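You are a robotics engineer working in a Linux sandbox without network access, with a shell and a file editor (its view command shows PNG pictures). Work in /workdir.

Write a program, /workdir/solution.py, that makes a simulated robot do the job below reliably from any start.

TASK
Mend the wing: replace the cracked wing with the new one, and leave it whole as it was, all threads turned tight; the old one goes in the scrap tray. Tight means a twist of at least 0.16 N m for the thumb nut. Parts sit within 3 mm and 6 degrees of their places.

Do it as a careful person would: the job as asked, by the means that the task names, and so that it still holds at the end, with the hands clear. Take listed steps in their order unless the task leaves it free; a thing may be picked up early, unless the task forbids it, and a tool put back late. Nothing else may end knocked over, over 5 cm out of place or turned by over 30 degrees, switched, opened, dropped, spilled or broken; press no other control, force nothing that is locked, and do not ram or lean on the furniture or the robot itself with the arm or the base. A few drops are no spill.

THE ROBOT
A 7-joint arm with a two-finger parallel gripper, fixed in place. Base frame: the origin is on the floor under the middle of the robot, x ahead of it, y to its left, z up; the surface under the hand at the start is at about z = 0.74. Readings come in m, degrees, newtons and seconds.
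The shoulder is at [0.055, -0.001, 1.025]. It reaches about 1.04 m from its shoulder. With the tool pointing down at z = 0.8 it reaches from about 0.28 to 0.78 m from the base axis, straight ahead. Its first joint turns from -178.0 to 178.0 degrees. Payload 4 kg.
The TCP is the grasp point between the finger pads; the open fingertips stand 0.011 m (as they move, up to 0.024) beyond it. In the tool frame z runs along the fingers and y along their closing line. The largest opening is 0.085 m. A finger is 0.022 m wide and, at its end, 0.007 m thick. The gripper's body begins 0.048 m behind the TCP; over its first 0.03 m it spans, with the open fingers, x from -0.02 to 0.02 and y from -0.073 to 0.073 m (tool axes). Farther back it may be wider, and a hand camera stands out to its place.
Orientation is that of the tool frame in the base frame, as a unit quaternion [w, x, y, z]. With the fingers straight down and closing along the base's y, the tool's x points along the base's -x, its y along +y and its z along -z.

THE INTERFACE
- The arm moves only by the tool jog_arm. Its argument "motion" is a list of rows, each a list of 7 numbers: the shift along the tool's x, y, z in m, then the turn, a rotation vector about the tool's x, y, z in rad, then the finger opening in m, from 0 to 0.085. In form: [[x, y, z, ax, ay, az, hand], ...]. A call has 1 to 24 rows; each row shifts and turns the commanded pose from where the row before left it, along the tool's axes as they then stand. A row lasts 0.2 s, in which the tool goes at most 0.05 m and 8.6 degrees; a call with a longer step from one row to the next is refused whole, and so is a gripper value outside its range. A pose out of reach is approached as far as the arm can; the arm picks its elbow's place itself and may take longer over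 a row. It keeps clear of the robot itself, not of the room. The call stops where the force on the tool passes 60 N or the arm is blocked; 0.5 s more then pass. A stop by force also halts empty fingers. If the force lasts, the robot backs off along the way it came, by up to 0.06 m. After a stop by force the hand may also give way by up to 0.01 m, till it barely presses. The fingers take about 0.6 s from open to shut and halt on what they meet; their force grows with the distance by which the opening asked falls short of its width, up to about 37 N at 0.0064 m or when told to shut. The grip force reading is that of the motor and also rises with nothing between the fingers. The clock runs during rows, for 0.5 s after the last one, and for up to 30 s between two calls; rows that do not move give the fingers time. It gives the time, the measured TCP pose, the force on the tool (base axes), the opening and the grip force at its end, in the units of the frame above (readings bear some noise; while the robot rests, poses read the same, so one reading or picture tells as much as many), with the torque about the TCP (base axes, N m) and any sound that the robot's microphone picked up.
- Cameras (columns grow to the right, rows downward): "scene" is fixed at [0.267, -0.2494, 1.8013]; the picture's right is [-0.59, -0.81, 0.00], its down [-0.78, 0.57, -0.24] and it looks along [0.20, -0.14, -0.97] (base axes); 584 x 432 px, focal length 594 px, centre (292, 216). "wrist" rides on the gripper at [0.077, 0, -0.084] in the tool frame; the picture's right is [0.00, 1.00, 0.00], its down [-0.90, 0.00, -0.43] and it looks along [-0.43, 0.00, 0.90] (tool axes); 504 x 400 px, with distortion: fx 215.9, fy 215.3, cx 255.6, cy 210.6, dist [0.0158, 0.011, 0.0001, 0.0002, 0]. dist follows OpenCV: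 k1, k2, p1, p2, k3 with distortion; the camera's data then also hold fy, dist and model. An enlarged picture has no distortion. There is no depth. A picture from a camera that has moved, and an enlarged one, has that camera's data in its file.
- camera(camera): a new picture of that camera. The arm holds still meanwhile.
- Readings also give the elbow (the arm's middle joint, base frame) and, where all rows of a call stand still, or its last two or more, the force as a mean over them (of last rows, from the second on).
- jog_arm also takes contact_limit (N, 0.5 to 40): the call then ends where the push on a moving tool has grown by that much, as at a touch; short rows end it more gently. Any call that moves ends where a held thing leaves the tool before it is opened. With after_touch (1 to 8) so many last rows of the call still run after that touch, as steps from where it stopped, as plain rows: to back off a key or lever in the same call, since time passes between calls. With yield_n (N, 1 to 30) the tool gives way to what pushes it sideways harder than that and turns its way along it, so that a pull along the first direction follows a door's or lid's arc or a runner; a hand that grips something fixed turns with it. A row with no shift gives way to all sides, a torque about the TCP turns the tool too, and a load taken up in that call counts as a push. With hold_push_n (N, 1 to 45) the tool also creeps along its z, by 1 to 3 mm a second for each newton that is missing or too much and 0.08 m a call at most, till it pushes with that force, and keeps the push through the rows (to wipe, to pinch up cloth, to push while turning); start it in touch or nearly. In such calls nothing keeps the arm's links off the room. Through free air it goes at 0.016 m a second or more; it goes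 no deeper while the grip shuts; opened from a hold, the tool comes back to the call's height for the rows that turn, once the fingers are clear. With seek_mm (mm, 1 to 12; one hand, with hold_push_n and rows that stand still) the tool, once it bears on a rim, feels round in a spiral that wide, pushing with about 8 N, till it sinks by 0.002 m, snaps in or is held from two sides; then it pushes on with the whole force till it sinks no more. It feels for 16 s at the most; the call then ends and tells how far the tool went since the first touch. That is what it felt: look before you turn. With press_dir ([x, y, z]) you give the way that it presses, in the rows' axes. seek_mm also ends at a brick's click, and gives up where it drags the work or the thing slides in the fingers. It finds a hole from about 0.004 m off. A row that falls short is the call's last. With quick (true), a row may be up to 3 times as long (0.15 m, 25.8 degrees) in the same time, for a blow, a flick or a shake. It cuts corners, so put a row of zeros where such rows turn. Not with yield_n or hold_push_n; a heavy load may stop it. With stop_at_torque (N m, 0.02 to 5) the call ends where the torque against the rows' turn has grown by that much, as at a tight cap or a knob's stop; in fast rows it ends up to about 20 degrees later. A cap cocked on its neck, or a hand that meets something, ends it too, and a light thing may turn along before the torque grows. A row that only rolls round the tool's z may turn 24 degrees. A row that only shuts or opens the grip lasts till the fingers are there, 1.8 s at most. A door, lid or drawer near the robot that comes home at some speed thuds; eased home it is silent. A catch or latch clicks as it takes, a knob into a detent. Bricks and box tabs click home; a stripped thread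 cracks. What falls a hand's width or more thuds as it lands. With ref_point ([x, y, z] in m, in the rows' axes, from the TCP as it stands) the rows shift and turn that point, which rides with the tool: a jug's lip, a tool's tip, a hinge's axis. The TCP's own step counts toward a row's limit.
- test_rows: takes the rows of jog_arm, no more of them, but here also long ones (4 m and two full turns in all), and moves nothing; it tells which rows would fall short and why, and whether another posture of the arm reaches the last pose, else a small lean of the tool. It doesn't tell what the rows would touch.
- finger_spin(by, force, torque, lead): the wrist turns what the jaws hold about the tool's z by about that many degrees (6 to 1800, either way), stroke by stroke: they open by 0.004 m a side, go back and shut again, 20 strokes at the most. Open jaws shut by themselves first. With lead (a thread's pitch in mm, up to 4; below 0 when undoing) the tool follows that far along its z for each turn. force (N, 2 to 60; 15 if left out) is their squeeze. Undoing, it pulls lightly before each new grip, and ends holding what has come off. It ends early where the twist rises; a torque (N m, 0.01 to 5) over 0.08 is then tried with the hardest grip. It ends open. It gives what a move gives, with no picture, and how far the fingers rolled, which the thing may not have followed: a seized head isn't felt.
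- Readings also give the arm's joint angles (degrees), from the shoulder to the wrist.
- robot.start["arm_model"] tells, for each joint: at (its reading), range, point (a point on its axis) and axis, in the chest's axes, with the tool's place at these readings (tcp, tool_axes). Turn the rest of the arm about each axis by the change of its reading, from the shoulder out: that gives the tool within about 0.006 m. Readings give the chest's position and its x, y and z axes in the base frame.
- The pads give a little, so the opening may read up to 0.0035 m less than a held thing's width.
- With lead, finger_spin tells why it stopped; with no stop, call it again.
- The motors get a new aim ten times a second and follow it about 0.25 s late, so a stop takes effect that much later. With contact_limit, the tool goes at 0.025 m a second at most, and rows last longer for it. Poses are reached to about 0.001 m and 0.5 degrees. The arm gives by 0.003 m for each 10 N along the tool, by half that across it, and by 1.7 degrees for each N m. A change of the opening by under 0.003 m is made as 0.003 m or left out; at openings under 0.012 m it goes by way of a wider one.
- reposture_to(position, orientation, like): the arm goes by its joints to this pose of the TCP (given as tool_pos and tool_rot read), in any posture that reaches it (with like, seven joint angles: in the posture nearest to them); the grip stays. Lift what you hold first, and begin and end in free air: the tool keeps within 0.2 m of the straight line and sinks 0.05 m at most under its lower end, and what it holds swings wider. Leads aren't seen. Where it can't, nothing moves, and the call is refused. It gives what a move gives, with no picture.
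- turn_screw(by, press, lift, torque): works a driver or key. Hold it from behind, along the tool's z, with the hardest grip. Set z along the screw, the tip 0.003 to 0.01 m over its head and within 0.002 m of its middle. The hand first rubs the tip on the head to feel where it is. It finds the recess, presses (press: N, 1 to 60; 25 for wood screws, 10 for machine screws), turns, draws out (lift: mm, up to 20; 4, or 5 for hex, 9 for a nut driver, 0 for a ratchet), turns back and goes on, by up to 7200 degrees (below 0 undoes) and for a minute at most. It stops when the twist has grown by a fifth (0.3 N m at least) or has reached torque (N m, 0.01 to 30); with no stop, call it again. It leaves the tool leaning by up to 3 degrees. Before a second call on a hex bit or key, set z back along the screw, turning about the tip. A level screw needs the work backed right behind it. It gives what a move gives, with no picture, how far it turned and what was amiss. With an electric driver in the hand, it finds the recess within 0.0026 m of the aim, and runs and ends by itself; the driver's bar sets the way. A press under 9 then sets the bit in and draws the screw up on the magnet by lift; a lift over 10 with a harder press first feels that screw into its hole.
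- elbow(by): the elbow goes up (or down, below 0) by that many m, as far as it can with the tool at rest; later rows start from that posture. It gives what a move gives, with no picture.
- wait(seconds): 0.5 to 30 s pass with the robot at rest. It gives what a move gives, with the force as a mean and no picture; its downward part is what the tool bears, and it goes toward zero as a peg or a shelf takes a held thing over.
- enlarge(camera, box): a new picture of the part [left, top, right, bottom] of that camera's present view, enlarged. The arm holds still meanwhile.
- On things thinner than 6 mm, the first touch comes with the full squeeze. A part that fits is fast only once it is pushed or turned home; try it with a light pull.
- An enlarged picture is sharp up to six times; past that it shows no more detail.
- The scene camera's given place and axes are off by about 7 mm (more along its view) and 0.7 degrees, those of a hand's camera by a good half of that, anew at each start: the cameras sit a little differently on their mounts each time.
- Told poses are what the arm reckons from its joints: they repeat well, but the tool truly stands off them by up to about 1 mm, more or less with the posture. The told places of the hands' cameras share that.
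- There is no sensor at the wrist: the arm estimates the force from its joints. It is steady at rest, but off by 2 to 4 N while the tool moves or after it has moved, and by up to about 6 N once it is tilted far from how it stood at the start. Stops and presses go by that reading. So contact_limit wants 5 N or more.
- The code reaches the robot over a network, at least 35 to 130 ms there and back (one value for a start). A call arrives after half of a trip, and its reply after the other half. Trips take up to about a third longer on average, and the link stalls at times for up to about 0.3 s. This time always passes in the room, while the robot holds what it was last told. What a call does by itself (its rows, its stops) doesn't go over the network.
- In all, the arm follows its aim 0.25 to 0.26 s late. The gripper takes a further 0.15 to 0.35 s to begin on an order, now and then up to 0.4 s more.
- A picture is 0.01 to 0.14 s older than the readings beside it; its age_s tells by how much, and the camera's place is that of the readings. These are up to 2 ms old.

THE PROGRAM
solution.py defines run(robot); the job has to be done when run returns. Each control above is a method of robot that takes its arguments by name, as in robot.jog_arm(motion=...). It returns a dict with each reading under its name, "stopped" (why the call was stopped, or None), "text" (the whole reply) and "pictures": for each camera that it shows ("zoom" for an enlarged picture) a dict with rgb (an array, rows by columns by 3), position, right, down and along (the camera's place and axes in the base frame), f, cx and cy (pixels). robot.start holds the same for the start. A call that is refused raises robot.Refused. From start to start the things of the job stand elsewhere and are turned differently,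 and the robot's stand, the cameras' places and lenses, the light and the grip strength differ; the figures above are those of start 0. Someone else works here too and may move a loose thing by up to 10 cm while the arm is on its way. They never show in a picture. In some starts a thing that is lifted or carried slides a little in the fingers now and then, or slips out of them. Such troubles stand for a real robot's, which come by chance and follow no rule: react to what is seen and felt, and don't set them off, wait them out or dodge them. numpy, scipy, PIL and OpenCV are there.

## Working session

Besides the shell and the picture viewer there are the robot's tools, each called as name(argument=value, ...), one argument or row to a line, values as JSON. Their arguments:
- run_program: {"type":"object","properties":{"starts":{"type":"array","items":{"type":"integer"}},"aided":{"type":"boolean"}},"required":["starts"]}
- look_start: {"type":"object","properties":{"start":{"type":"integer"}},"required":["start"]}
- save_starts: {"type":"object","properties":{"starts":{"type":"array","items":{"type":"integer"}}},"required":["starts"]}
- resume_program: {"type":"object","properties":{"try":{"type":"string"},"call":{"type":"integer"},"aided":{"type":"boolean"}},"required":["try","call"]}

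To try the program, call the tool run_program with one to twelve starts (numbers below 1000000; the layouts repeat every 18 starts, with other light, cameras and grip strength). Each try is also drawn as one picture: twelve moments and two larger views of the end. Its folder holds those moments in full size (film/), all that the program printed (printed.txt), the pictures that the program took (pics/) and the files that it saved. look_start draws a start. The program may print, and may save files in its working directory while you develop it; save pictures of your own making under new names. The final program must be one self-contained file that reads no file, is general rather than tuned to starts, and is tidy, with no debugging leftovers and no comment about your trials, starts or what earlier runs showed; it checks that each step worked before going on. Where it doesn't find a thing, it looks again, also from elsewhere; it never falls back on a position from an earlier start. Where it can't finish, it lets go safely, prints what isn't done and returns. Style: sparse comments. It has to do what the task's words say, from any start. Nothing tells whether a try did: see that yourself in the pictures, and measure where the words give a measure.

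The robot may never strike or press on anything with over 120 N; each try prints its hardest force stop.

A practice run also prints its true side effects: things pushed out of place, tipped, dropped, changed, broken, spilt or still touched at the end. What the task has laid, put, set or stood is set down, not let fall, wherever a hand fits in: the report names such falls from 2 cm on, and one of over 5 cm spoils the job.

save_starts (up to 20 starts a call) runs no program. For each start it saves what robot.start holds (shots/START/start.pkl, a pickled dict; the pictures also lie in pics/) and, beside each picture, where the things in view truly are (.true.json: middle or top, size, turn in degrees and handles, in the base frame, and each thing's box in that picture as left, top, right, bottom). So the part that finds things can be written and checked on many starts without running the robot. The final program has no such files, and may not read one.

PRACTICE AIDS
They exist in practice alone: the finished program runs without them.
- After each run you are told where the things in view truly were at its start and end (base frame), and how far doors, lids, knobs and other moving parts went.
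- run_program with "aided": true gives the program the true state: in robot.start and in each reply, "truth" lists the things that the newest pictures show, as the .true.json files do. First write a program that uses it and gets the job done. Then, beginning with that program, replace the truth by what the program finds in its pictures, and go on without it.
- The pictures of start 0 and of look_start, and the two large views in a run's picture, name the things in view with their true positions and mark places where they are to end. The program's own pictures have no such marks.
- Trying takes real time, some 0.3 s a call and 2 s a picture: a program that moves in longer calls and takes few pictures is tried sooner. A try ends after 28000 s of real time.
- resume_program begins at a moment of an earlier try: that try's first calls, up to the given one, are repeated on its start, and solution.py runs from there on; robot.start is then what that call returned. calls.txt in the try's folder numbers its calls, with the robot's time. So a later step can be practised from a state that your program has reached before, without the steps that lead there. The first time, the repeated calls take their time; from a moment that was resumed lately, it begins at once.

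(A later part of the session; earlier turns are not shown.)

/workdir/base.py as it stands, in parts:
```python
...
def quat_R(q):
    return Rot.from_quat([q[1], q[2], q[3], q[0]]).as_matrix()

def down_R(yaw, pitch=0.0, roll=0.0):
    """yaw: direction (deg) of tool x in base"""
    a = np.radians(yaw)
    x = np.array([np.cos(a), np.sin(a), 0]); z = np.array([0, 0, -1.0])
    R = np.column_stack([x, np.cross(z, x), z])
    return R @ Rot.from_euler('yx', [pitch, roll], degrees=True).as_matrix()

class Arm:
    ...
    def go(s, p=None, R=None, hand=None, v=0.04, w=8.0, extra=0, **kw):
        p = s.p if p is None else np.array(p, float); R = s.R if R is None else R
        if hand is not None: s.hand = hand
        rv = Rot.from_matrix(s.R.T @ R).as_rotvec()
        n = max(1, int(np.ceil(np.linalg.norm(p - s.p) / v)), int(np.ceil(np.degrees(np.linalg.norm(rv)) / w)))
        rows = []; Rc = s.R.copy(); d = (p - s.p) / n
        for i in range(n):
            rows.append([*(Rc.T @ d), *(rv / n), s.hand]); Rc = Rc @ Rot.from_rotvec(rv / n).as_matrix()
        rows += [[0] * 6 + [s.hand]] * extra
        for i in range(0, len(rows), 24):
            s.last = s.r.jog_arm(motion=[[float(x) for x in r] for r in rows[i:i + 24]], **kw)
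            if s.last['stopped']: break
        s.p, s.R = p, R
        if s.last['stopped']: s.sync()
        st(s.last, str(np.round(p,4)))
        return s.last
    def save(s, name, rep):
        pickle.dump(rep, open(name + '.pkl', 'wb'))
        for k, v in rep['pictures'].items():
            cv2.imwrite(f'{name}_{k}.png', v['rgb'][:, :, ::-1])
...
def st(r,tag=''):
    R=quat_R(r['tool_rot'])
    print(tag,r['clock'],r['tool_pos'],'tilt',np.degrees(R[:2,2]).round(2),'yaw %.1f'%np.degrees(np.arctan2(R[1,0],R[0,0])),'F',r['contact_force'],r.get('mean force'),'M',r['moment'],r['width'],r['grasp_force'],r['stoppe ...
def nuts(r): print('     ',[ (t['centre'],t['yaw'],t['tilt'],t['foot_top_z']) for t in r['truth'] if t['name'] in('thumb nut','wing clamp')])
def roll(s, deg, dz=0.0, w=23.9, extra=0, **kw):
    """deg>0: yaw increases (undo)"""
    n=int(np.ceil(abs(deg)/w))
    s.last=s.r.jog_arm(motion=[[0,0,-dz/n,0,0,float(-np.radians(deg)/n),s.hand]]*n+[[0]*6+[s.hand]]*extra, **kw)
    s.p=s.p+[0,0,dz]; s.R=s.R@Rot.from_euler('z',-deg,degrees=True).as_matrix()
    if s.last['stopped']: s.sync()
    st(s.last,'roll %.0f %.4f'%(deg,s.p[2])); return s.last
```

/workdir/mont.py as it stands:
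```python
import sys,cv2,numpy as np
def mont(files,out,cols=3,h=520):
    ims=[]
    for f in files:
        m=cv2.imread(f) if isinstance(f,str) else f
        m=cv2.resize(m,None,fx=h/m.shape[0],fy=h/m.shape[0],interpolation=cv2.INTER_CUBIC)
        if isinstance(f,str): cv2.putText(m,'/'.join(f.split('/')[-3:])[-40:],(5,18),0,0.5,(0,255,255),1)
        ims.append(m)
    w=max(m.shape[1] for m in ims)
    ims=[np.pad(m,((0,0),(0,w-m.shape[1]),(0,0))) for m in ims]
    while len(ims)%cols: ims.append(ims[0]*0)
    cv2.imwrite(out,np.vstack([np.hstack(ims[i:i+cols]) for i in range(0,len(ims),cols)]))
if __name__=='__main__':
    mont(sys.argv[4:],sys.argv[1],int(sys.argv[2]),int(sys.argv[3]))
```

resume_program(
  try="005_start1",
  call=49,
  aided=true,
)

```text
start 1: the program ran to its end; ended at 97 s after 15 calls; force stops 0; side effects: none; picture: runs/008_start1/film.png
truly, at the start (base frame, m): new wing middle [0.653, 0.319, 0.759], turned 160.0 degrees; wing clamp middle [0.675, 0.05, 0.82], turned -90.0 degrees; thumb nut middle [0.675, 0.082, 0.823], turned -90.0 degrees; thumb nut middle [0.675, 0.018, 0.823], turned -90.0 degrees; cracked wing middle [0.676, 0.05, 0.829], turned -90.0 degrees; scrap top [0.715, -0.188, 0.744], turned -86.0 degrees
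truly, at the end (base frame, m): new wing middle [0.653, 0.319, 0.759], turned 160.0 degrees; wing clamp middle [0.675, 0.05, 0.82], turned -90.0 degrees; thumb nut middle [0.675, 0.082, 0.826], turned -52.0 degrees; thumb nut middle [0.675, 0.018, 0.823], turned -90.0 degrees; cracked wing middle [0.676, 0.05, 0.829], turned -90.0 degrees; scrap top [0.715, -0.188, 0.744], turned -86.0 degrees; wing leaflet middle [0.947, 0.158, 0.873], turned -91.0 degrees; scrap tray middle [0.715, -0.188, 0.758], turned -86.0 degrees
2.0] None M [0.34, 0.2, 0.17] 0.0316 0.0 None {}
[0.6749 0.0817 0.8522] 76.2 [0.6746, 0.082, 0.8525] tilt [ 0.14 -0.31] yaw -130.1 F [0.0, -0.2, 2.0] [0.64, -0.56, 1.95] M [0.44, 0.26, 0.19] 0.0236 30.6 None {}
roll 270 0.8529 80.8 [0.6751, 0.0821, 0.8531] tilt [-0.32  0.12] yaw 140.5 F [-2.1, 1.5, -2.3] None M [0.08, 0.22, 0.01] 0.0232 37.2 None {}
      [([0.675, 0.05, 0.82], -90.0, 0, [0.812, 0.828]), ([0.675, 0.082, 0.826], 158.0, 0, [0.819, 0.833]), ([0.675, 0.018, 0.823], -90.0, 0, [0.816, 0.83])]
[0.6749 0.0817 0.855 ] 81.8 [0.6751, 0.0822, 0.8531] tilt [-0.36  0.01] yaw 140.5 F [-1.5, 1.7, -4.9] None M [0.1, 0.17, 0.0] 0.0232 37.0 None {}
      [([0.675, 0.05, 0.82], -90.0, 0, [0.812, 0.828]), ([0.675, 0.082, 0.826], 158.0, 0, [0.819, 0.833]), ([0.675, 0.018, 0.823], -90.0, 0, [0.816, 0.83])]
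[0.6749 0.0817 0.855 ] 83.6 [0.6752, 0.0821, 0.8533] tilt [-0.32  0.12] yaw 140.7 F [1.0, -0.5, 0.2] [0.14, -0.16, -0.47] M [0.17, 0.32, 0.03] 0.0312 0.0 None {}
roll -270 0.8531 88.3 [0.6758, 0.0818, 0.8559] tilt [ 0.26 -0.01] yaw -130.1 F [0.3, -0.4, -0.6] None M [0.15, 0.01, 0.18] 0.0312 0.0 None {}
18.61148500442505
[0.6752 0.0821 0.8531] 89.5 [0.6757, 0.0818, 0.8573] tilt [ 0.26 -0.01] yaw -130.1 F [2.5, 0.2, 3.6] [0.41, 0.4, 2.7] M [0.16, 0.15, 0.12] 0.0152 0.1 None {}
roll 270 0.8538 94.0 [0.6755, 0.0813, 0.8575] tilt [-0.15 -0.07] yaw 140.1 F [0.0, -0.4, 3.4] None M [0.06, 0.13, -0.03] 0.0152 0.1 None {}
      [([0.675, 0.05, 0.82], -90.0, 0, [0.812, 0.828]), ([0.675, 0.082, 0.826], -52.0, 0, [0.819, 0.833]), ([0.675, 0.018, 0.823], -90.0, 0, [0.816, 0.83])]
[0.6752 0.0821 0.8558] 95.0 [0.6751, 0.0823, 0.8591] tilt [-0.04 -0.11] yaw 140.0 F [0.1, 0.1, 1.4] None M [0.08, 0.06, -0.01] 0.0152 0.1 None {}
      [([0.675, 0.05, 0.82], -90.0, 0, [0.812, 0.828]), ([0.675, 0.082, 0.826], -52.0, 0, [0.819, 0.833]), ([0.675, 0.018, 0.823], -90.0, 0, [0.816, 0.83])]
[0.6752 0.0821 0.8578] 96.1 [0.6754, 0.0822, 0.8613] tilt [-0.04 -0.11] yaw 140.0 F [0.3, 0.2, -0.5] None M [0.06, 0.13, -0.07] 0.0152 0.1 None {}
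      [([0.675, 0.05, 0.82], -90.0, 0, [0.812, 0.828]), ([0.675, 0.082, 0.826], -52.0, 0, [0.819, 0.833]), ([0.675, 0.018, 0.823], -90.0, 0, [0.816, 0.83])]
[0.6752 0.0821 0.8678] 97.1 [0.6753, 0.0818, 0.8711] tilt [-0.04 -0.11] yaw 140.0 F [0.0, 0.8, -1.0] None M [-0.11, 0.04, 0.11] 0.0152 0.1 None {}
      [([0.675, 0.05, 0.82], -90.0, 0, [0.812, 0.828]), ([0.675, 0.082, 0.826], -52.0, 0, [0.819, 0.833]), ([0.675, 0.018, 0.823], -90.0, 0, [0.816, 0.83])]
```

```bash
cd /workdir; d=$(ls -d runs/*|tail -1); cut -c1-200 $d/printed.txt; tail -3 $d/calls.txt; python3 mont.py v/a.png 4 380 $d/[gh]*_zoom.png
```

```text
[0.6749 0.0817 0.8522] 70.9 [0.6755, 0.0816, 0.8528] tilt [-0.   -0.32] yaw 89.8 F [0.5, -1.1, -0.3] None M [0.3, 0.26, -0.12] 0.0316 0.1 None {}
roll -220 0.8522 75.0 [0.675, 0.0819, 0.8524] tilt [ 0.14 -0.31] yaw -130.3 F [1.3, -0.7, 2.0] None M [0.34, 0.2, 0.17] 0.0316 0.0 None {}
[0.6749 0.0817 0.8522] 76.2 [0.6746, 0.082, 0.8525] tilt [ 0.14 -0.31] yaw -130.1 F [0.0, -0.2, 2.0] [0.64, -0.56, 1.95] M [0.44, 0.26, 0.19] 0.0236 30.6 None {}
roll 270 0.8529 80.8 [0.6751, 0.0821, 0.8531] tilt [-0.32  0.12] yaw 140.5 F [-2.1, 1.5, -2.3] None M [0.08, 0.22, 0.01] 0.0232 37.2 None {}
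      [([0.675, 0.05, 0.82], -90.0, 0, [0.812, 0.828]), ([0.675, 0.082, 0.826], 158.0, 0, [0.819, 0.833]), ([0.675, 0.018, 0.823], -90.0, 0, [0.816, 0.83])]
[0.6749 0.0817 0.855 ] 81.8 [0.6751, 0.0822, 0.8531] tilt [-0.36  0.01] yaw 140.5 F [-1.5, 1.7, -4.9] None M [0.1, 0.17, 0.0] 0.0232 37.0 None {}
      [([0.675, 0.05, 0.82], -90.0, 0, [0.812, 0.828]), ([0.675, 0.082, 0.826], 158.0, 0, [0.819, 0.833]), ([0.675, 0.018, 0.823], -90.0, 0, [0.816, 0.83])]
[0.6749 0.0817 0.855 ] 83.6 [0.6752, 0.0821, 0.8533] tilt [-0.32  0.12] yaw 140.7 F [1.0, -0.5, 0.2] [0.14, -0.16, -0.47] M [0.17, 0.32, 0.03] 0.0312 0.0 None {}
roll -270 0.8531 88.3 [0.6758, 0.0818, 0.8559] tilt [ 0.26 -0.01] yaw -130.1 F [0.3, -0.4, -0.6] None M [0.15, 0.01, 0.18] 0.0312 0.0 None {}
18.61148500442505
[0.6752 0.0821 0.8531] 89.5 [0.6757, 0.0818, 0.8573] tilt [ 0.26 -0.01] yaw -130.1 F [2.5, 0.2, 3.6] [0.41, 0.4, 2.7] M [0.16, 0.15, 0.12] 0.0152 0.1 None {}
roll 270 0.8538 94.0 [0.6755, 0.0813, 0.8575] tilt [-0.15 -0.07] yaw 140.1 F [0.0, -0.4, 3.4] None M [0.06, 0.13, -0.03] 0.0152 0.1 None {}
      [([0.675, 0.05, 0.82], -90.0, 0, [0.812, 0.828]), ([0.675, 0.082, 0.826], -52.0, 0, [0.819, 0.833]), ([0.675, 0.018, 0.823], -90.0, 0, [0.816, 0.83])]
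[0.6752 0.0821 0.8558] 95.0 [0.6751, 0.0823, 0.8591] tilt [-0.04 -0.11] yaw 140.0 F [0.1, 0.1, 1.4] None M [0.08, 0.06, -0.01] 0.0152 0.1 None {}
      [([0.675, 0.05, 0.82], -90.0, 0, [0.812, 0.828]), ([0.675, 0.082, 0.826], -52.0, 0, [0.819, 0.833]), ([0.675, 0.018, 0.823], -90.0, 0, [0.816, 0.83])]
[0.6752 0.0821 0.8578] 96.1 [0.6754, 0.0822, 0.8613] tilt [-0.04 -0.11] yaw 140.0 F [0.3, 0.2, -0.5] None M [0.06, 0.13, -0.07] 0.0152 0.1 None {}
      [([0.675, 0.05, 0.82], -90.0, 0, [0.812, 0.828]), ([0.675, 0.082, 0.826], -52.0, 0, [0.819, 0.833]), ([0.675, 0.018, 0.823], -90.0, 0, [0.816, 0.83])]
[0.6752 0.0821 0.8678] 97.1 [0.6753, 0.0818, 0.8711] tilt [-0.04 -0.11] yaw 140.0 F [0.0, 0.8, -1.0] None M [-0.11, 0.04, 0.11] 0.0152 0.1 None {}
      [([0.675, 0.05, 0.82], -90.0, 0, [0.812, 0.828]), ([0.675, 0.082, 0.826], -52.0, 0, [0.819, 0.833]), ([0.675, 0.018, 0.823], -90.0, 0, [0.816, 0.83])]
62 96.1 s jog_arm
63 97.1 s jog_arm
64 97.2 s enlarge
```

View /workdir/v/a.png

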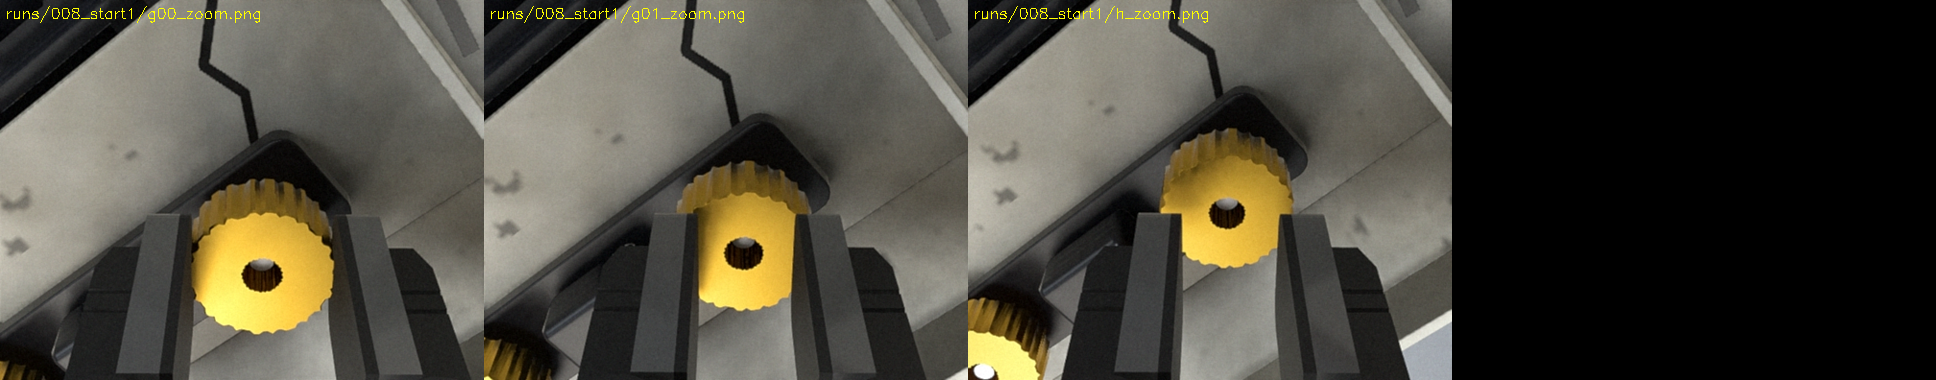

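```bash
cd /workdir; cat >> base.py <<'EOF'
def settle(s, p, tol=0.0008, tolz=0.0008, n=6):
    p=np.array(p,float)
    for i in range(n):
        m=np.array(s.last['tool_pos']); d=m-s.p
        s.p=s.p+np.where(abs(d)>0.001,d,0.35*d)
        e=p-m
        if np.hypot(*e[:2])<tol and abs(e[2])<tolz: return
        d=s.R.T@(p-s.p); h=s.hand
        s.last=s.r.jog_arm(motion=[[float(d[0]),float(d[1]),float(d[2])-0.002,0,0,0,h],[0,0,0.002,0,0,0,h],[0]*6+[h]]); s.p=p
        st(s.last,'  settle')
EOF
cat base.py > solution.py; cat >> solution.py <<'EOF'
def run(robot):
    import time
    a = Arm(robot)
    n=np.array([0.6749,0.0819,0.83+0.0222])
    a.go(n, down_R(90), hand=0.031)
    roll(a,-220)
    for i in range(14):
        t=time.time()
        settle(a,n)
        a.go(hand=0.015)
        r=roll(a,270,0.00075); nuts(r)
        z0=r['tool_pos'][2]
        r=a.go(a.p+[0,0,0.002],extra=1); nuts(r)
        a.save(f'g{i:02d}', robot.enlarge(camera='wrist', box=[195,180,315,280]))
        if r['tool_pos'][2]-z0>0.0012:
            r=a.go(a.p+[0,0,0.002],extra=1); nuts(r)
            if r['contact_force'][2]>-3: break
            a.go(a.p-[0,0,0.002])
        a.go(a.p-[0,0,0.002])
        a.go(hand=0.031)
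        roll(a,-270, n[2]-a.p[2]); print(time.time()-t)
    r=a.go(a.p+[0,0,0.01],extra=1); nuts(r)
    a.save('h', robot.enlarge(camera='wrist', box=[195,180,315,280]))
EOF
```

```text
(no output)
```

resume_program(
  try="005_start1",
  call=49,
  aided=true,
)

```text
start 1: the program ran to its end; ended at 177 s after 57 calls; force stops 0; side effects: wg nut is still touched; picture: runs/009_start1/film.png
truly, at the start (base frame, m): new wing middle [0.653, 0.319, 0.759], turned 160.0 degrees; wing clamp middle [0.675, 0.05, 0.82], turned -90.0 degrees; thumb nut middle [0.675, 0.082, 0.823], turned -90.0 degrees; thumb nut middle [0.675, 0.018, 0.823], turned -90.0 degrees; cracked wing middle [0.676, 0.05, 0.829], turned -90.0 degrees; scrap top [0.715, -0.188, 0.744], turned -86.0 degrees
truly, at the end (base frame, m): new wing middle [0.653, 0.319, 0.759], turned 160.0 degrees; wing clamp middle [0.675, 0.05, 0.82], turned -90.0 degrees; thumb nut middle [0.675, 0.081, 0.844], turned -25.0 degrees; thumb nut middle [0.675, 0.018, 0.823], turned -90.0 degrees; cracked wing middle [0.676, 0.05, 0.829], turned -90.0 degrees; scrap top [0.715, -0.188, 0.744], turned -86.0 degrees; wing leaflet middle [0.947, 0.158, 0.873], turned -91.0 degrees; scrap tray middle [0.715, -0.188, 0.758], turned -86.0 degrees
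, 1, [0.824, 0.838]), ([0.675, 0.018, 0.823], -90.0, 0, [0.816, 0.83])]
[0.6749 0.0819 0.8548] 158.6 [0.675, 0.0817, 0.855] tilt [ 0.11 -0.04] yaw 140.1 F [0.9, -0.5, -0.6] None M [0.38, 0.1, -0.01] 0.0232 37.4 None {}
      [([0.675, 0.05, 0.82], -90.0, 0, [0.812, 0.828]), ([0.675, 0.082, 0.833], 65.0, 1, [0.825, 0.84]), ([0.675, 0.018, 0.823], -90.0, 0, [0.816, 0.83])]
[0.6749 0.0819 0.8528] 159.5 [0.6751, 0.0818, 0.8525] tilt [ 0.11 -0.04] yaw 140.1 F [-1.1, -0.8, 2.1] None M [0.34, -0.18, 0.12] 0.0232 37.3 None {}
[0.6749 0.0819 0.8528] 160.9 [0.6749, 0.0816, 0.8531] tilt [ 0.11 -0.04] yaw 140.1 F [-0.2, 0.0, 1.5] [-0.51, -0.24, 1.56] M [0.25, -0.02, 0.15] 0.0312 0.0 None {}
roll -270 0.8522 165.5 [0.6753, 0.0824, 0.8531] tilt [ 0.2  -0.16] yaw -130.3 F [0.6, -1.2, 2.3] None M [0.31, 0.19, 0.13] 0.0312 0.0 None {}
19.120357751846313
  settle 166.7 [0.6748, 0.0822, 0.853] tilt [ 0.15 -0.06] yaw -129.9 F [-0.2, -0.5, 3.3] None M [0.28, 0.08, 0.11] 0.0312 0.0 None {}
  settle 167.9 [0.6744, 0.0817, 0.8526] tilt [ 0.15 -0.06] yaw -129.9 F [-1.0, -0.8, 1.7] None M [0.38, -0.1, 0.15] 0.0312 0.0 None {}
[0.6747 0.0818 0.8523] 169.6 [0.6743, 0.0817, 0.8524] tilt [ 0.15 -0.06] yaw -129.9 F [-0.8, -0.7, 1.7] [-0.87, -0.79, 1.73] M [0.36, -0.06, 0.15] 0.0232 37.2 None {}
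roll 270 0.8531 174.2 [0.6746, 0.0822, 0.854] tilt [-0.08 -0.22] yaw 140.3 F [0.0, 1.3, -0.2] None M [0.34, 0.13, 0.2] 0.0232 36.9 None {}
      [([0.675, 0.05, 0.82], -90.0, 0, [0.812, 0.828]), ([0.675, 0.082, 0.831], -25.0, 0, [0.824, 0.838]), ([0.675, 0.018, 0.823], -90.0, 0, [0.816, 0.83])]
[0.6747 0.0818 0.8551] 175.2 [0.6747, 0.0818, 0.8556] tilt [ 0.03 -0.25] yaw 140.0 F [-0.6, -0.1, 0.4] None M [0.24, -0.07, 0.13] 0.0232 37.3 None {}
      [([0.675, 0.05, 0.82], -90.0, 0, [0.812, 0.828]), ([0.675, 0.082, 0.833], -25.0, 0, [0.826, 0.84]), ([0.675, 0.018, 0.823], -90.0, 0, [0.816, 0.83])]
[0.6747 0.0818 0.8571] 176.3 [0.6746, 0.0817, 0.8579] tilt [ 0.03 -0.25] yaw 140.0 F [0.3, -0.4, 0.8] None M [0.22, 0.07, 0.13] 0.0232 36.6 None {}
      [([0.675, 0.05, 0.82], -90.0, 0, [0.812, 0.828]), ([0.675, 0.082, 0.835], -25.0, 0, [0.828, 0.842]), ([0.675, 0.018, 0.823], -90.0, 0, [0.816, 0.83])]
[0.6747 0.0818 0.8671] 177.3 [0.6746, 0.0817, 0.8675] tilt [-0.01 -0.36] yaw 140.0 F [0.1, -0.6, -0.9] None M [0.21, -0.05, -0.02] 0.0232 37.0 None {}
      [([0.675, 0.05, 0.82], -90.0, 0, [0.812, 0.828]), ([0.675, 0.082, 0.844], -25.0, 0, [0.837, 0.852]), ([0.675, 0.018, 0.823], -90.0, 0, [0.816, 0.83])]
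```

```bash
cd /workdir; d=$(ls -d runs/*|tail -1); cut -c1-170 $d/printed.txt; tail -3 $d/calls.txt; python3 mont.py v/a.png 5 300 $d/[gh]*_zoom.png
```

```text
[0.6749 0.0819 0.8522] 70.9 [0.6748, 0.0821, 0.8522] tilt [-0.08 -0.24] yaw 89.8 F [0.1, -0.8, -0.1] None M [0.29, 0.24, -0.1] 0.0316 0.1 None {}
roll -220 0.8522 75.3 [0.6754, 0.0811, 0.8525] tilt [-0.21 -0.1 ] yaw -130.1 F [1.1, 1.8, 2.2] None M [-0.11, 0.31, 0.25] 0.0316 0.1 None {}
  settle 76.5 [0.675, 0.0819, 0.8528] tilt [-0.16 -0.2 ] yaw -129.9 F [1.5, 0.1, -0.1] None M [0.17, 0.32, 0.18] 0.0316 0.1 None {}
[0.6749 0.0819 0.8524] 77.7 [0.6748, 0.0821, 0.8529] tilt [-0.21 -0.1 ] yaw -129.9 F [1.5, 0.7, -0.4] [1.41, 0.4, 0.03] M [0.08, 0.45, 0.18] 0.0236 30.2 None {}
roll 270 0.8532 82.3 [0.675, 0.0823, 0.8534] tilt [-0.08 -0.22] yaw 139.9 F [-1.4, 0.5, 0.0] None M [0.12, -0.18, 0.05] 0.0232 37.1 None {}
      [([0.675, 0.05, 0.82], -90.0, 0, [0.812, 0.828]), ([0.675, 0.082, 0.826], 157.0, 0, [0.819, 0.833]), ([0.675, 0.018, 0.823], -90.0, 0, [0.816, 0.83])]
[0.6749 0.0819 0.8552] 83.3 [0.6749, 0.0823, 0.8534] tilt [ 0.07 -0.15] yaw 139.9 F [-0.6, 0.2, -3.8] None M [0.18, -0.14, 0.08] 0.0232 37.5 None {}
      [([0.675, 0.05, 0.82], -90.0, 0, [0.812, 0.828]), ([0.675, 0.082, 0.826], 157.0, 0, [0.819, 0.833]), ([0.675, 0.018, 0.823], -90.0, 0, [0.816, 0.83])]
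[0.6749 0.0819 0.8532] 84.2 [0.6749, 0.0823, 0.8534] tilt [ 0.07 -0.15] yaw 139.9 F [-1.1, -0.1, -2.6] None M [0.15, -0.09, 0.06] 0.0232 37.0 None {}
[0.6749 0.0819 0.8532] 85.7 [0.6753, 0.0823, 0.8537] tilt [ 0.07 -0.15] yaw 139.9 F [-1.9, 0.1, -0.2] [-1.65, -0.04, -0.43] M [0.07, -0.21, 0.08] 0.0312 0.0 None {}
roll -270 0.8522 90.2 [0.6752, 0.0829, 0.8531] tilt [ 0.14 -0.31] yaw -130.1 F [1.0, 0.6, 0.4] None M [-0.05, 0.16, 0.1] 0.0312 0.0 None {}
20.14042568206787
  settle 91.4 [0.675, 0.0818, 0.852] tilt [ 0.1  -0.21] yaw -129.9 F [0.2, 0.5, 0.9] None M [0.07, 0.11, 0.04] 0.0312 0.1 None {}
[0.6749 0.0819 0.8521] 93.3 [0.6749, 0.082, 0.852] tilt [-0.16 -0.2 ] yaw -129.8 F [-1.8, 1.2, 1.0] [-0.79, 0.92, 0.81] M [0.07, 0.21, 0.04] 0.0232 37.1 None {}
roll 270 0.8529 97.9 [0.6747, 0.0822, 0.8529] tilt [ 0.11 -0.04] yaw 140.2 F [-0.9, 3.6, -1.1] None M [0.09, 0.2, 0.11] 0.0232 36.6 None {}
      [([0.675, 0.05, 0.82], -90.0, 0, [0.812, 0.828]), ([0.675, 0.082, 0.827], 66.0, 0, [0.82, 0.834]), ([0.675, 0.018, 0.823], -90.0, 0, [0.816, 0.83])]
[0.6749 0.0819 0.8549] 98.9 [0.6748, 0.0821, 0.8529] tilt [0. 0.] yaw 140.2 F [0.0, 3.6, -3.9] None M [0.11, 0.14, 0.13] 0.0232 36.5 None {}
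      [([0.675, 0.05, 0.82], -90.0, 0, [0.812, 0.828]), ([0.675, 0.082, 0.827], 66.0, 0, [0.82, 0.834]), ([0.675, 0.018, 0.823], -90.0, 0, [0.816, 0.83])]
[0.6749 0.0819 0.8529] 99.8 [0.6748, 0.0821, 0.8529] tilt [0. 0.] yaw 140.2 F [-1.0, 3.4, -1.0] None M [0.1, 0.18, 0.13] 0.0232 37.2 None {}
[0.6749 0.0819 0.8529] 101.8 [0.6748, 0.0819, 0.853] tilt [0. 0.] yaw 140.4 F [0.6, 0.3, 0.2] [0.34, 0.94, 0.25] M [0.0, 0.02, 0.19] 0.0312 0.0 None {}
roll -270 0.8522 106.7 [0.6748, 0.0817, 0.8525] tilt [ 0.15 -0.06] yaw -130.2 F [0.1, 0.6, 0.3] None M [0.06, 0.03, 0.07] 0.0312 0.0 None {}
19.93234372138977
[0.6749 0.0818 0.8523] 108.4 [0.6747, 0.0817, 0.8528] tilt [-0.26  0.01] yaw -130.1 F [-2.5, 1.0, 0.6] [-0.94, 0.81, 0.43] M [0.04, 0.07, 0.07] 0.0232 37.3 None {}
roll 270 0.8531 113.1 [0.6745, 0.0824, 0.8534] tilt [ 0.07 -0.15] yaw 140.5 F [-1.8, 3.2, 1.2] None M [0.16, 0.0, 0.03] 0.0232 36.9 None {}
      [([0.675, 0.05, 0.82], -90.0, 0, [0.812, 0.828]), ([0.675, 0.082, 0.828], -24.0, 0, [0.821, 0.835]), ([0.675, 0.018, 0.823], -90.0, 0, [0.816, 0.83])]
[0.6749 0.0818 0.8551] 114.1 [0.6745, 0.0824, 0.8534] tilt [ 0.11 -0.04] yaw 140.6 F [-0.7, 3.2, -1.9] None M [0.26, -0.05, 0.06] 0.0232 37.4 None {}
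      [([0.675, 0.05, 0.82], -90.0, 0, [0.812, 0.828]), ([0.675, 0.082, 0.828], -24.0, 0, [0.821, 0.835]), ([0.675, 0.018, 0.823], -90.0, 0, [0.816, 0.83])]
[0.6749 0.0818 0.8531] 115.0 [0.6745, 0.0824, 0.8533] tilt [ 0.11 -0.04] yaw 140.6 F [-1.7, 2.9, 1.3] None M [0.26, -0.02, 0.07] 0.0232 36.5 None {}
[0.6749 0.0818 0.8531] 116.5 [0.6751, 0.0808, 0.8535] tilt [ 0.07 -0.15] yaw 140.1 F [1.6, -0.8, 1.6] [0.87, 0.06, 1.51] M [0.22, 0.31, 0.09] 0.0312 0.0 None {}
roll -270 0.8522 121.1 [0.6753, 0.0811, 0.8523] tilt [ 0.14 -0.31] yaw -130.1 F [0.0, -1.6, 1.1] None M [0.31, 0.1, -0.05] 0.0312 0.2 None {}
18.166461944580078
  settle 122.3 [0.6752, 0.0812, 0.8526] tilt [-0.01 -0.26] yaw -129.8 F [-0.5, -1.6, 0.4] None M [0.27, 0.17, -0.09] 0.0312 0.1 None {}
[0.675  0.0817 0.8523] 123.5 [0.6747, 0.0817, 0.8525] tilt [-0.01 -0.26] yaw -129.8 F [-1.1, -1.9, 1.5] [-1.2, -1.59, 1.17] M [0.41, 0.21, -0.06] 0.0232 37.1 None {}
roll 270 0.8531 128.1 [0.6746, 0.0824, 0.8529] tilt [-0.11  0.04] yaw 140.3 F [-0.9, 3.1, -0.2] None M [0.22, 0.14, 0.06] 0.0232 37.2 None {}
      [([0.675, 0.05, 0.82], -90.0, 0, [0.812, 0.828]), ([0.675, 0.082, 0.828], -114.0, 0, [0.821, 0.835]), ([0.675, 0.018, 0.823], -90.0, 0, [0.816, 0.83])]
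[0.675  0.0817 0.8551] 129.1 [0.6747, 0.0824, 0.8529] tilt [-0.22  0.08] yaw 140.3 F [0.1, 3.2, -2.4] None M [0.24, 0.15, 0.05] 0.0232 37.1 None {}
      [([0.675, 0.05, 0.82], -90.0, 0, [0.812, 0.828]), ([0.675, 0.082, 0.828], -114.0, 0, [0.821, 0.835]), ([0.675, 0.018, 0.823], -90.0, 0, [0.816, 0.83])]
[0.675  0.0817 0.8531] 130.0 [0.6747, 0.0824, 0.8529] tilt [-0.22  0.08] yaw 140.3 F [-0.9, 3.0, 0.1] None M [0.26, 0.16, 0.08] 0.0232 36.9 None {}
[0.675  0.0817 0.8531] 131.7 [0.6749, 0.082, 0.8529] tilt [ 0.07 -0.15] yaw 139.9 F [0.9, -1.4, 2.4] [0.42, 0.1, 1.61] M [0.43, 0.1, 0.01] 0.0312 0.1 None {}
roll -270 0.8522 136.3 [0.6751, 0.0819, 0.8526] tilt [ 0.3  -0.11] yaw -130.3 F [-0.6, 0.2, 1.0] None M [0.08, -0.12, 0.09] 0.0312 0.0 None {}
18.612807750701904
[0.675  0.0817 0.8523] 137.5 [0.675, 0.0824, 0.8521] tilt [0.1  0.05] yaw -130.2 F [-0.5, -1.7, 0.8] [-0.41, -1.48, 0.86] M [0.46, -0.14, 0.1] 0.0232 37.0 None {}
roll 270 0.8531 142.2 [0.675, 0.0821, 0.8525] tilt [ 0.03 -0.25] yaw 140.0 F [-0.7, 0.6, -0.6] None M [0.01, 0.06, 0.15] 0.0232 37.3 None {}
      [([0.675, 0.05, 0.82], -90.0, 0, [0.812, 0.828]), ([0.675, 0.082, 0.829], 155.0, 0, [0.822, 0.836]), ([0.675, 0.018, 0.823], -90.0, 0, [0.816, 0.83])]
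[0.675  0.0817 0.8551] 143.2 [0.675, 0.0821, 0.8525] tilt [ 0.03 -0.25] yaw 140.1 F [0.3, 1.0, -5.4] None M [0.01, 0.06, 0.15] 0.0232 36.8 None {}
      [([0.675, 0.05, 0.82], -90.0, 0, [0.812, 0.828]), ([0.675, 0.082, 0.829], 155.0, 0, [0.822, 0.836]), ([0.675, 0.018, 0.823], -90.0, 0, [0.816, 0.83])]
[0.675  0.0817 0.8531] 144.2 [0.675, 0.0821, 0.8525] tilt [ 0.03 -0.25] yaw 140.1 F [-0.8, 0.4, -2.2] None M [0.02, 0.13, 0.15] 0.0232 37.3 None {}
[0.675  0.0817 0.8531] 145.4 [0.6752, 0.0819, 0.854] tilt [ 0.07 -0.15] yaw 140.1 F [0.9, -1.3, -0.4] [-0.09, -0.33, -1.7] M [0.34, 0.16, 0.25] 0.0312 0.1 None {}
roll -270 0.8522 150.0 [0.6751, 0.0817, 0.853] tilt [ 0.1  -0.21] yaw -129.9 F [0.3, -0.8, 0.6] None M [0.02, -0.12, 0.18] 0.0312 0.1 None {}
18.19594955444336
  settle 151.2 [0.6748, 0.0818, 0.8517] tilt [-0.06 -0.15] yaw -129.9 F [0.1, 1.5, 1.0] None M [-0.42, -0.13, 0.19] 0.0312 0.1 None {}
[0.6749 0.0819 0.852 ] 153.0 [0.6748, 0.0818, 0.8517] tilt [-0.06 -0.15] yaw -129.9 F [0.6, 1.4, 0.9] [0.48, 1.39, 1.07] M [-0.4, -0.08, 0.2] 0.0232 37.2 None {}
roll 270 0.8528 157.6 [0.675, 0.0819, 0.8538] tilt [0.15 0.07] yaw 140.3 F [-0.6, 1.3, 0.2] None M [0.21, 0.04, 0.05] 0.0232 37.5 None {}
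      [([0.675, 0.05, 0.82], -90.0, 0, [0.812, 0.828]), ([0.675, 0.082, 0.831], 66.0, 1, [0.824, 0.838]), ([0.675, 0.018, 0.823], -90.0, 0, [0.816, 0.83])]
[0.6749 0.0819 0.8548] 158.6 [0.675, 0.0817, 0.855] tilt [ 0.11 -0.04] yaw 140.1 F [0.9, -0.5, -0.6] None M [0.38, 0.1, -0.01] 0.0232 37.4 None {}
      [([0.675, 0.05, 0.82], -90.0, 0, [0.812, 0.828]), ([0.675, 0.082, 0.833], 65.0, 1, [0.825, 0.84]), ([0.675, 0.018, 0.823], -90.0, 0, [0.816, 0.83])]
[0.6749 0.0819 0.8528] 159.5 [0.6751, 0.0818, 0.8525] tilt [ 0.11 -0.04] yaw 140.1 F [-1.1, -0.8, 2.1] None M [0.34, -0.18, 0.12] 0.0232 37.3 None {}
[0.6749 0.0819 0.8528] 160.9 [0.6749, 0.0816, 0.8531] tilt [ 0.11 -0.04] yaw 140.1 F [-0.2, 0.0, 1.5] [-0.51, -0.24, 1.56] M [0.25, -0.02, 0.15] 0.0312 0.0 None {}
roll -270 0.8522 165.5 [0.6753, 0.0824, 0.8531] tilt [ 0.2  -0.16] yaw -130.3 F [0.6, -1.2, 2.3] None M [0.31, 0.19, 0.13] 0.0312 0.0 None {}
19.120357751846313
  settle 166.7 [0.6748, 0.0822, 0.853] tilt [ 0.15 -0.06] yaw -129.9 F [-0.2, -0.5, 3.3] None M [0.28, 0.08, 0.11] 0.0312 0.0 None {}
  settle 167.9 [0.6744, 0.0817, 0.8526] tilt [ 0.15 -0.06] yaw -129.9 F [-1.0, -0.8, 1.7] None M [0.38, -0.1, 0.15] 0.0312 0.0 None {}
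[0.6747 0.0818 0.8523] 169.6 [0.6743, 0.0817, 0.8524] tilt [ 0.15 -0.06] yaw -129.9 F [-0.8, -0.7, 1.7] [-0.87, -0.79, 1.73] M [0.36, -0.06, 0.15] 0.0232 37.2 None {}
roll 270 0.8531 174.2 [0.6746, 0.0822, 0.854] tilt [-0.08 -0.22] yaw 140.3 F [0.0, 1.3, -0.2] None M [0.34, 0.13, 0.2] 0.0232 36.9 None {}
      [([0.675, 0.05, 0.82], -90.0, 0, [0.812, 0.828]), ([0.675, 0.082, 0.831], -25.0, 0, [0.824, 0.838]), ([0.675, 0.018, 0.823], -90.0, 0, [0.816, 0.83])]
[0.6747 0.0818 0.8551] 175.2 [0.6747, 0.0818, 0.8556] tilt [ 0.03 -0.25] yaw 140.0 F [-0.6, -0.1, 0.4] None M [0.24, -0.07, 0.13] 0.0232 37.3 None {}
      [([0.675, 0.05, 0.82], -90.0, 0, [0.812, 0.828]), ([0.675, 0.082, 0.833], -25.0, 0, [0.826, 0.84]), ([0.675, 0.018, 0.823], -90.0, 0, [0.816, 0.83])]
[0.6747 0.0818 0.8571] 176.3 [0.6746, 0.0817, 0.8579] tilt [ 0.03 -0.25] yaw 140.0 F [0.3, -0.4, 0.8] None M [0.22, 0.07, 0.13] 0.0232 36.6 None {}
      [([0.675, 0.05, 0.82], -90.0, 0, [0.812, 0.828]), ([0.675, 0.082, 0.835], -25.0, 0, [0.828, 0.842]), ([0.675, 0.018, 0.823], -90.0, 0, [0.816, 0.83])]
[0.6747 0.0818 0.8671] 177.3 [0.6746, 0.0817, 0.8675] tilt [-0.01 -0.36] yaw 140.0 F [0.1, -0.6, -0.9] None M [0.21, -0.05, -0.02] 0.0232 37.0 None {}
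      [([0.675, 0.05, 0.82], -90.0, 0, [0.812, 0.828]), ([0.675, 0.082, 0.844], -25.0, 0, [0.837, 0.852]), ([0.675, 0.018, 0.823], -90.0, 0, [0.816, 0.83])]
104 176.3 s jog_arm
105 177.3 s jog_arm
106 177.3 s enlarge
```

View /workdir/v/a.png

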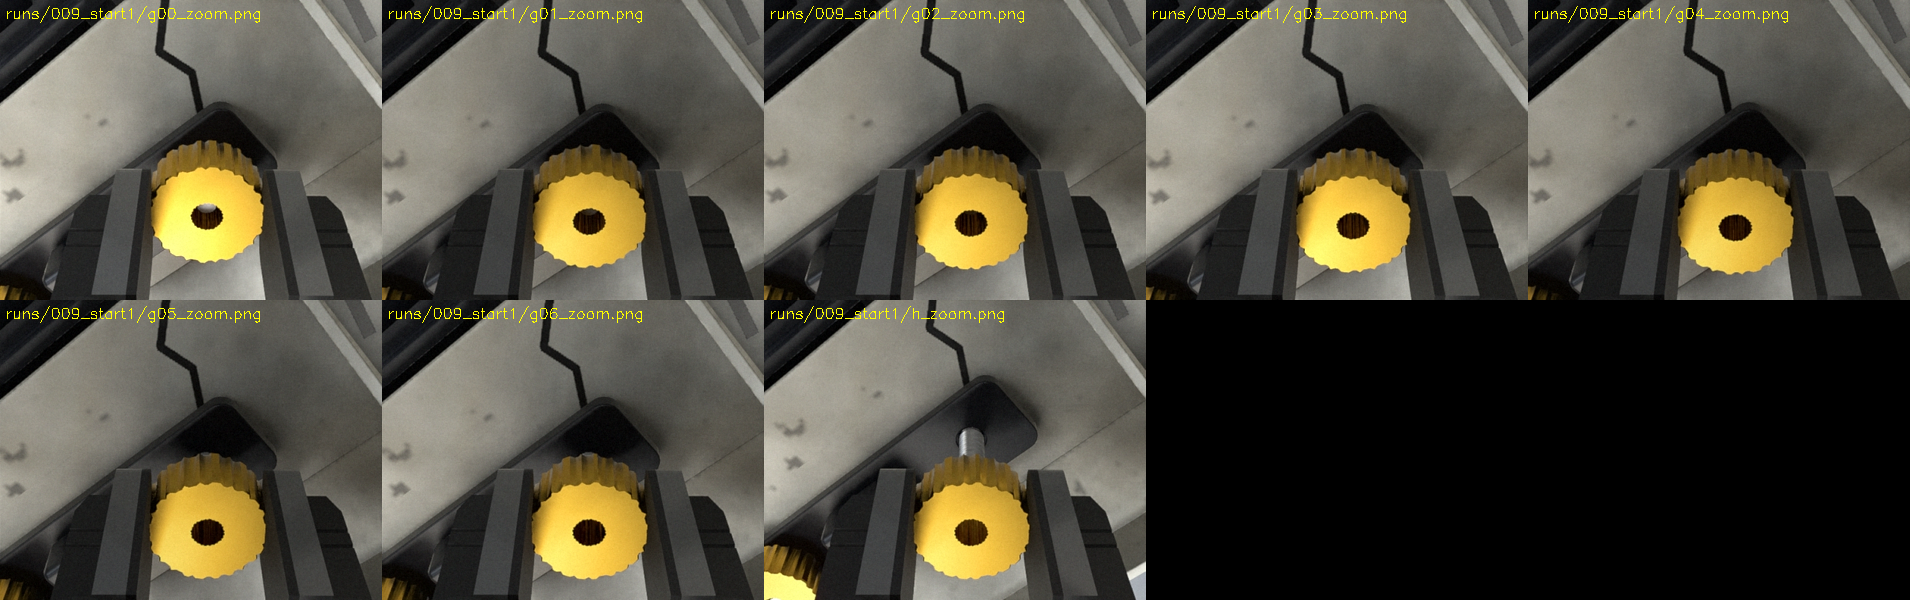

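```bash
cd /workdir; python3 - <<'EOF'
s=open('base.py').read()
i=s.index("def st("); j=s.index("def nuts(")
s=s[:i]+'''QUIET=[False]
def st(r,tag=''):
    if QUIET[0]: return
    R=quat_R(r['tool_rot'])
    ex={k:v for k,v in r.items() if k not in ('clock','tool_pos','tool_rot','contact_force','mean force','moment','width','grasp_force','stopped','text','truth','pictures','elbow','joint angles','chest position','chest axes',"joints allow a turn about the tool's z of")}
    print(tag[:24],r['clock'],r['tool_pos'],'y%.1f'%np.degrees(np.arctan2(R[1,0],R[0,0])),'F',r['contact_force'],'Mz',r['moment'][2],r['width'],r['grasp_force'],(r['stopped'] or '')[:200],ex or '')
'''+s[j:]
s=s.replace("st(s.last, str(np.round(p,4)))","st(s.last, 'go')")
open('base.py','w').write(s)
EOF
cat base.py > solution.py; cat >> solution.py <<'EOF'
def nut1(r): print('       ',[ (t['centre'],t['yaw'],t['tilt']) for t in r['truth'] if t['name'] in('thumb nut','wing clamp')][:2])
def run(robot):
    a = Arm(robot); a.hand=0.015
    n=np.array([0.6749,0.0819,0.83+0.0222])
    r=a.go(n-[0,0,0.003], v=0.002, contact_limit=6); nut1(r)
    r=roll(a,-270,-0.002); nut1(r)
    for i in range(6):
        QUIET[0]=True
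        a.go(hand=0.031)
        roll(a,270, n[2]-a.p[2]); settle(a,n)
        a.go(hand=0.015)
        QUIET[0]=False
        r=roll(a,-270,-0.00075); nut1(r)
        if i>=4: break
    n[2]=0.8425
    QUIET[0]=True
    a.go(hand=0.031); roll(a,255)
    for i in range(12):
        QUIET[0]=True
        settle(a,n)
        a.go(hand=0.015)
        QUIET[0]=False
        r=roll(a,-70,w=8,stop_at_torque=0.2); nut1(r)
        if r['stopped']: break
        QUIET[0]=True
        a.go(hand=0.031); roll(a,70)
    QUIET[0]=False
    st(robot.wait(seconds=1))
    a.go(hand=0.031)
    st(robot.wait(seconds=1))
EOF
```

```text
(no output)
```

resume_program(
  try="009_start1",
  call=106,
  aided=true,
)

```text
start 1: the program ran to its end; ended at 266 s after 32 calls; force stops 0; side effects: none; picture: runs/010_start1/film.png
truly, at the start (base frame, m): new wing middle [0.653, 0.319, 0.759], turned 160.0 degrees; wing clamp middle [0.675, 0.05, 0.82], turned -90.0 degrees; thumb nut middle [0.675, 0.082, 0.823], turned -90.0 degrees; thumb nut middle [0.675, 0.018, 0.823], turned -90.0 degrees; cracked wing middle [0.676, 0.05, 0.829], turned -90.0 degrees; scrap top [0.715, -0.188, 0.744], turned -86.0 degrees
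truly, at the end (base frame, m): new wing middle [0.653, 0.319, 0.759], turned 160.0 degrees; wing clamp middle [0.675, 0.05, 0.82], turned -90.0 degrees; thumb nut middle [0.675, 0.082, 0.825], turned 96.0 degrees; thumb nut middle [0.675, 0.018, 0.823], turned -90.0 degrees; cracked wing middle [0.676, 0.05, 0.829], turned -90.0 degrees; scrap top [0.715, -0.188, 0.744], turned -86.0 degrees; wing leaflet middle [0.947, 0.158, 0.873], turned -91.0 degrees; scrap tray middle [0.715, -0.188, 0.758], turned -86.0 degrees
go 179.9 [0.6745, 0.0825, 0.8525] y140.0 F [0.0, -0.6, 1.8] Mz 0.12 0.0232 37.4 stopped in row 10: the force on the tool changed by as much as was asked; the commanded pose now lies on the row's line, as far along as the tool got {'stopped in row 10': "the force on the tool changed by as much as was asked; the commanded pose now lies on the row's line, as far along as the tool got"}
        [([0.675, 0.05, 0.82], -90.0, 0), ([0.675, 0.082, 0.829], -25.0, 0)]
roll -270 0.8505 184.4 [0.6746, 0.0819, 0.8518] y-130.4 F [-0.4, -1.3, 6.4] Mz 0.03 0.0232 37.2  
        [([0.675, 0.05, 0.82], -90.0, 0), ([0.675, 0.082, 0.829], 65.0, 0)]
roll -270 0.8512 199.7 [0.6759, 0.0831, 0.8516] y-130.2 F [0.7, 1.5, 2.7] Mz 0.16 0.0232 36.8  
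        [([0.675, 0.05, 0.82], -90.0, 0), ([0.675, 0.082, 0.828], 155.0, 0)]
roll -270 0.8513 212.1 [0.6756, 0.0828, 0.8514] y-130.5 F [-4.0, -0.6, 3.1] Mz 0.06 0.0232 37.3  
        [([0.675, 0.05, 0.82], -90.0, 0), ([0.675, 0.082, 0.827], -115.0, 0)]
roll -270 0.8513 226.1 [0.6754, 0.0824, 0.8516] y-129.9 F [-0.5, 0.8, 2.6] Mz 0.17 0.0232 37.7  
        [([0.675, 0.05, 0.82], -90.0, 0), ([0.675, 0.082, 0.826], -25.0, 0)]
roll -270 0.8513 238.9 [0.6755, 0.0826, 0.8516] y-129.9 F [0.8, 2.1, 3.3] Mz 0.33 0.0232 36.8  
        [([0.675, 0.05, 0.82], -90.0, 0), ([0.675, 0.082, 0.826], 65.0, 0)]
roll -270 0.8513 251.2 [0.675, 0.0823, 0.8515] y-130.3 F [0.0, 0.9, 2.9] Mz 0.17 0.0232 37.1  
        [([0.675, 0.05, 0.82], -90.0, 0), ([0.675, 0.082, 0.825], 155.0, 0)]
roll -70 0.8422 261.9 [0.6749, 0.082, 0.8422] y66.3 F [-0.1, -1.4, 1.9] Mz 0.27 0.024 37.4 stopped in row 9: the torque grew by the amount asked; the commanded pose is now the measured one {'stopped in row 9': 'the torque grew by the amount asked; the commanded pose is now the measured one'}
        [([0.675, 0.05, 0.82], -90.0, 0), ([0.675, 0.082, 0.825], 96.0, 0)]
 263.5 [0.6749, 0.082, 0.8422] y66.3 F [0.2, -1.2, 1.8] Mz 0.28 0.024 37.3  
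go 264.7 [0.675, 0.082, 0.8422] y66.3 F [0.6, -0.4, 1.3] Mz 0.25 0.0316 0.0  
 266.3 [0.6749, 0.0821, 0.8421] y66.3 F [0.5, -0.5, 1.3] Mz 0.26 0.0316 0.0
```

```bash
cd /workdir; d=$(ls -d runs/*|tail -1); cut -c1-330 $d/printed.txt; tail -8 $d/calls.txt
```

```text
go 179.9 [0.6745, 0.0825, 0.8525] y140.0 F [0.0, -0.6, 1.8] Mz 0.12 0.0232 37.4 stopped in row 10: the force on the tool changed by as much as was asked; the commanded pose now lies on the row's line, as far along as the tool got {'stopped in row 10': "the force on the tool changed by as much as was asked; the commanded pose now
        [([0.675, 0.05, 0.82], -90.0, 0), ([0.675, 0.082, 0.829], -25.0, 0)]
roll -270 0.8505 184.4 [0.6746, 0.0819, 0.8518] y-130.4 F [-0.4, -1.3, 6.4] Mz 0.03 0.0232 37.2  
        [([0.675, 0.05, 0.82], -90.0, 0), ([0.675, 0.082, 0.829], 65.0, 0)]
roll -270 0.8512 199.7 [0.6759, 0.0831, 0.8516] y-130.2 F [0.7, 1.5, 2.7] Mz 0.16 0.0232 36.8  
        [([0.675, 0.05, 0.82], -90.0, 0), ([0.675, 0.082, 0.828], 155.0, 0)]
roll -270 0.8513 212.1 [0.6756, 0.0828, 0.8514] y-130.5 F [-4.0, -0.6, 3.1] Mz 0.06 0.0232 37.3  
        [([0.675, 0.05, 0.82], -90.0, 0), ([0.675, 0.082, 0.827], -115.0, 0)]
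roll -270 0.8513 226.1 [0.6754, 0.0824, 0.8516] y-129.9 F [-0.5, 0.8, 2.6] Mz 0.17 0.0232 37.7  
        [([0.675, 0.05, 0.82], -90.0, 0), ([0.675, 0.082, 0.826], -25.0, 0)]
roll -270 0.8513 238.9 [0.6755, 0.0826, 0.8516] y-129.9 F [0.8, 2.1, 3.3] Mz 0.33 0.0232 36.8  
        [([0.675, 0.05, 0.82], -90.0, 0), ([0.675, 0.082, 0.826], 65.0, 0)]
roll -270 0.8513 251.2 [0.675, 0.0823, 0.8515] y-130.3 F [0.0, 0.9, 2.9] Mz 0.17 0.0232 37.1  
        [([0.675, 0.05, 0.82], -90.0, 0), ([0.675, 0.082, 0.825], 155.0, 0)]
roll -70 0.8422 261.9 [0.6749, 0.082, 0.8422] y66.3 F [-0.1, -1.4, 1.9] Mz 0.27 0.024 37.4 stopped in row 9: the torque grew by the amount asked; the commanded pose is now the measured one {'stopped in row 9': 'the torque grew by the amount asked; the commanded pose is now the measured one'}
        [([0.675, 0.05, 0.82], -90.0, 0), ([0.675, 0.082, 0.825], 96.0, 0)]
 263.5 [0.6749, 0.082, 0.8422] y66.3 F [0.2, -1.2, 1.8] Mz 0.28 0.024 37.3  
go 264.7 [0.675, 0.082, 0.8422] y66.3 F [0.6, -0.4, 1.3] Mz 0.25 0.0316 0.0  
 266.3 [0.6749, 0.0821, 0.8421] y66.3 F [0.5, -0.5, 1.3] Mz 0.26 0.0316 0.0  
131 252.5 s jog_arm
132 256.7 s jog_arm
133 257.9 s jog_arm
134 259.1 s jog_arm
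135 261.9 s jog_arm
136 263.5 s wait
137 264.7 s jog_arm
138 266.3 s wait
```

```bash
cd /workdir; cat >> base.py <<'EOF'
def nut1(r): print('       ',[ (t['centre'],t['yaw'],t['tilt']) for t in r['truth'] if t['name'] in('thumb nut','wing clamp')][:2])
EOF
sed -i "s/and k not in XX//; s/if k not in ('clock'/if not k.startswith('stopped') and k not in ('clock'/" base.py
cat base.py > solution.py; cat >> solution.py <<'EOF'
def run(robot):
    a = Arm(robot); a.hand=0.031
    n=np.array([0.6749,0.0819,0.8425])
    robot.camera(camera='wrist')
    roll(a,125-66.3)
    for i in range(7):
        QUIET[0]=True
        settle(a,n)
        a.go(hand=0.015)
        QUIET[0]=False
        r=roll(a,-70); nut1(r)
        QUIET[0]=True
        a.go(hand=0.031); roll(a,70)
    for j in range(3):
        QUIET[0]=True
        settle(a,n)
        QUIET[0]=False
        a.go(hand=0.015)
        for i in range(10):
            r=roll(a,-7); nut1(r)
        st(robot.wait(seconds=1))
        a.go(hand=0.031)
        roll(a,70)
EOF
```

```text
(no output)
```

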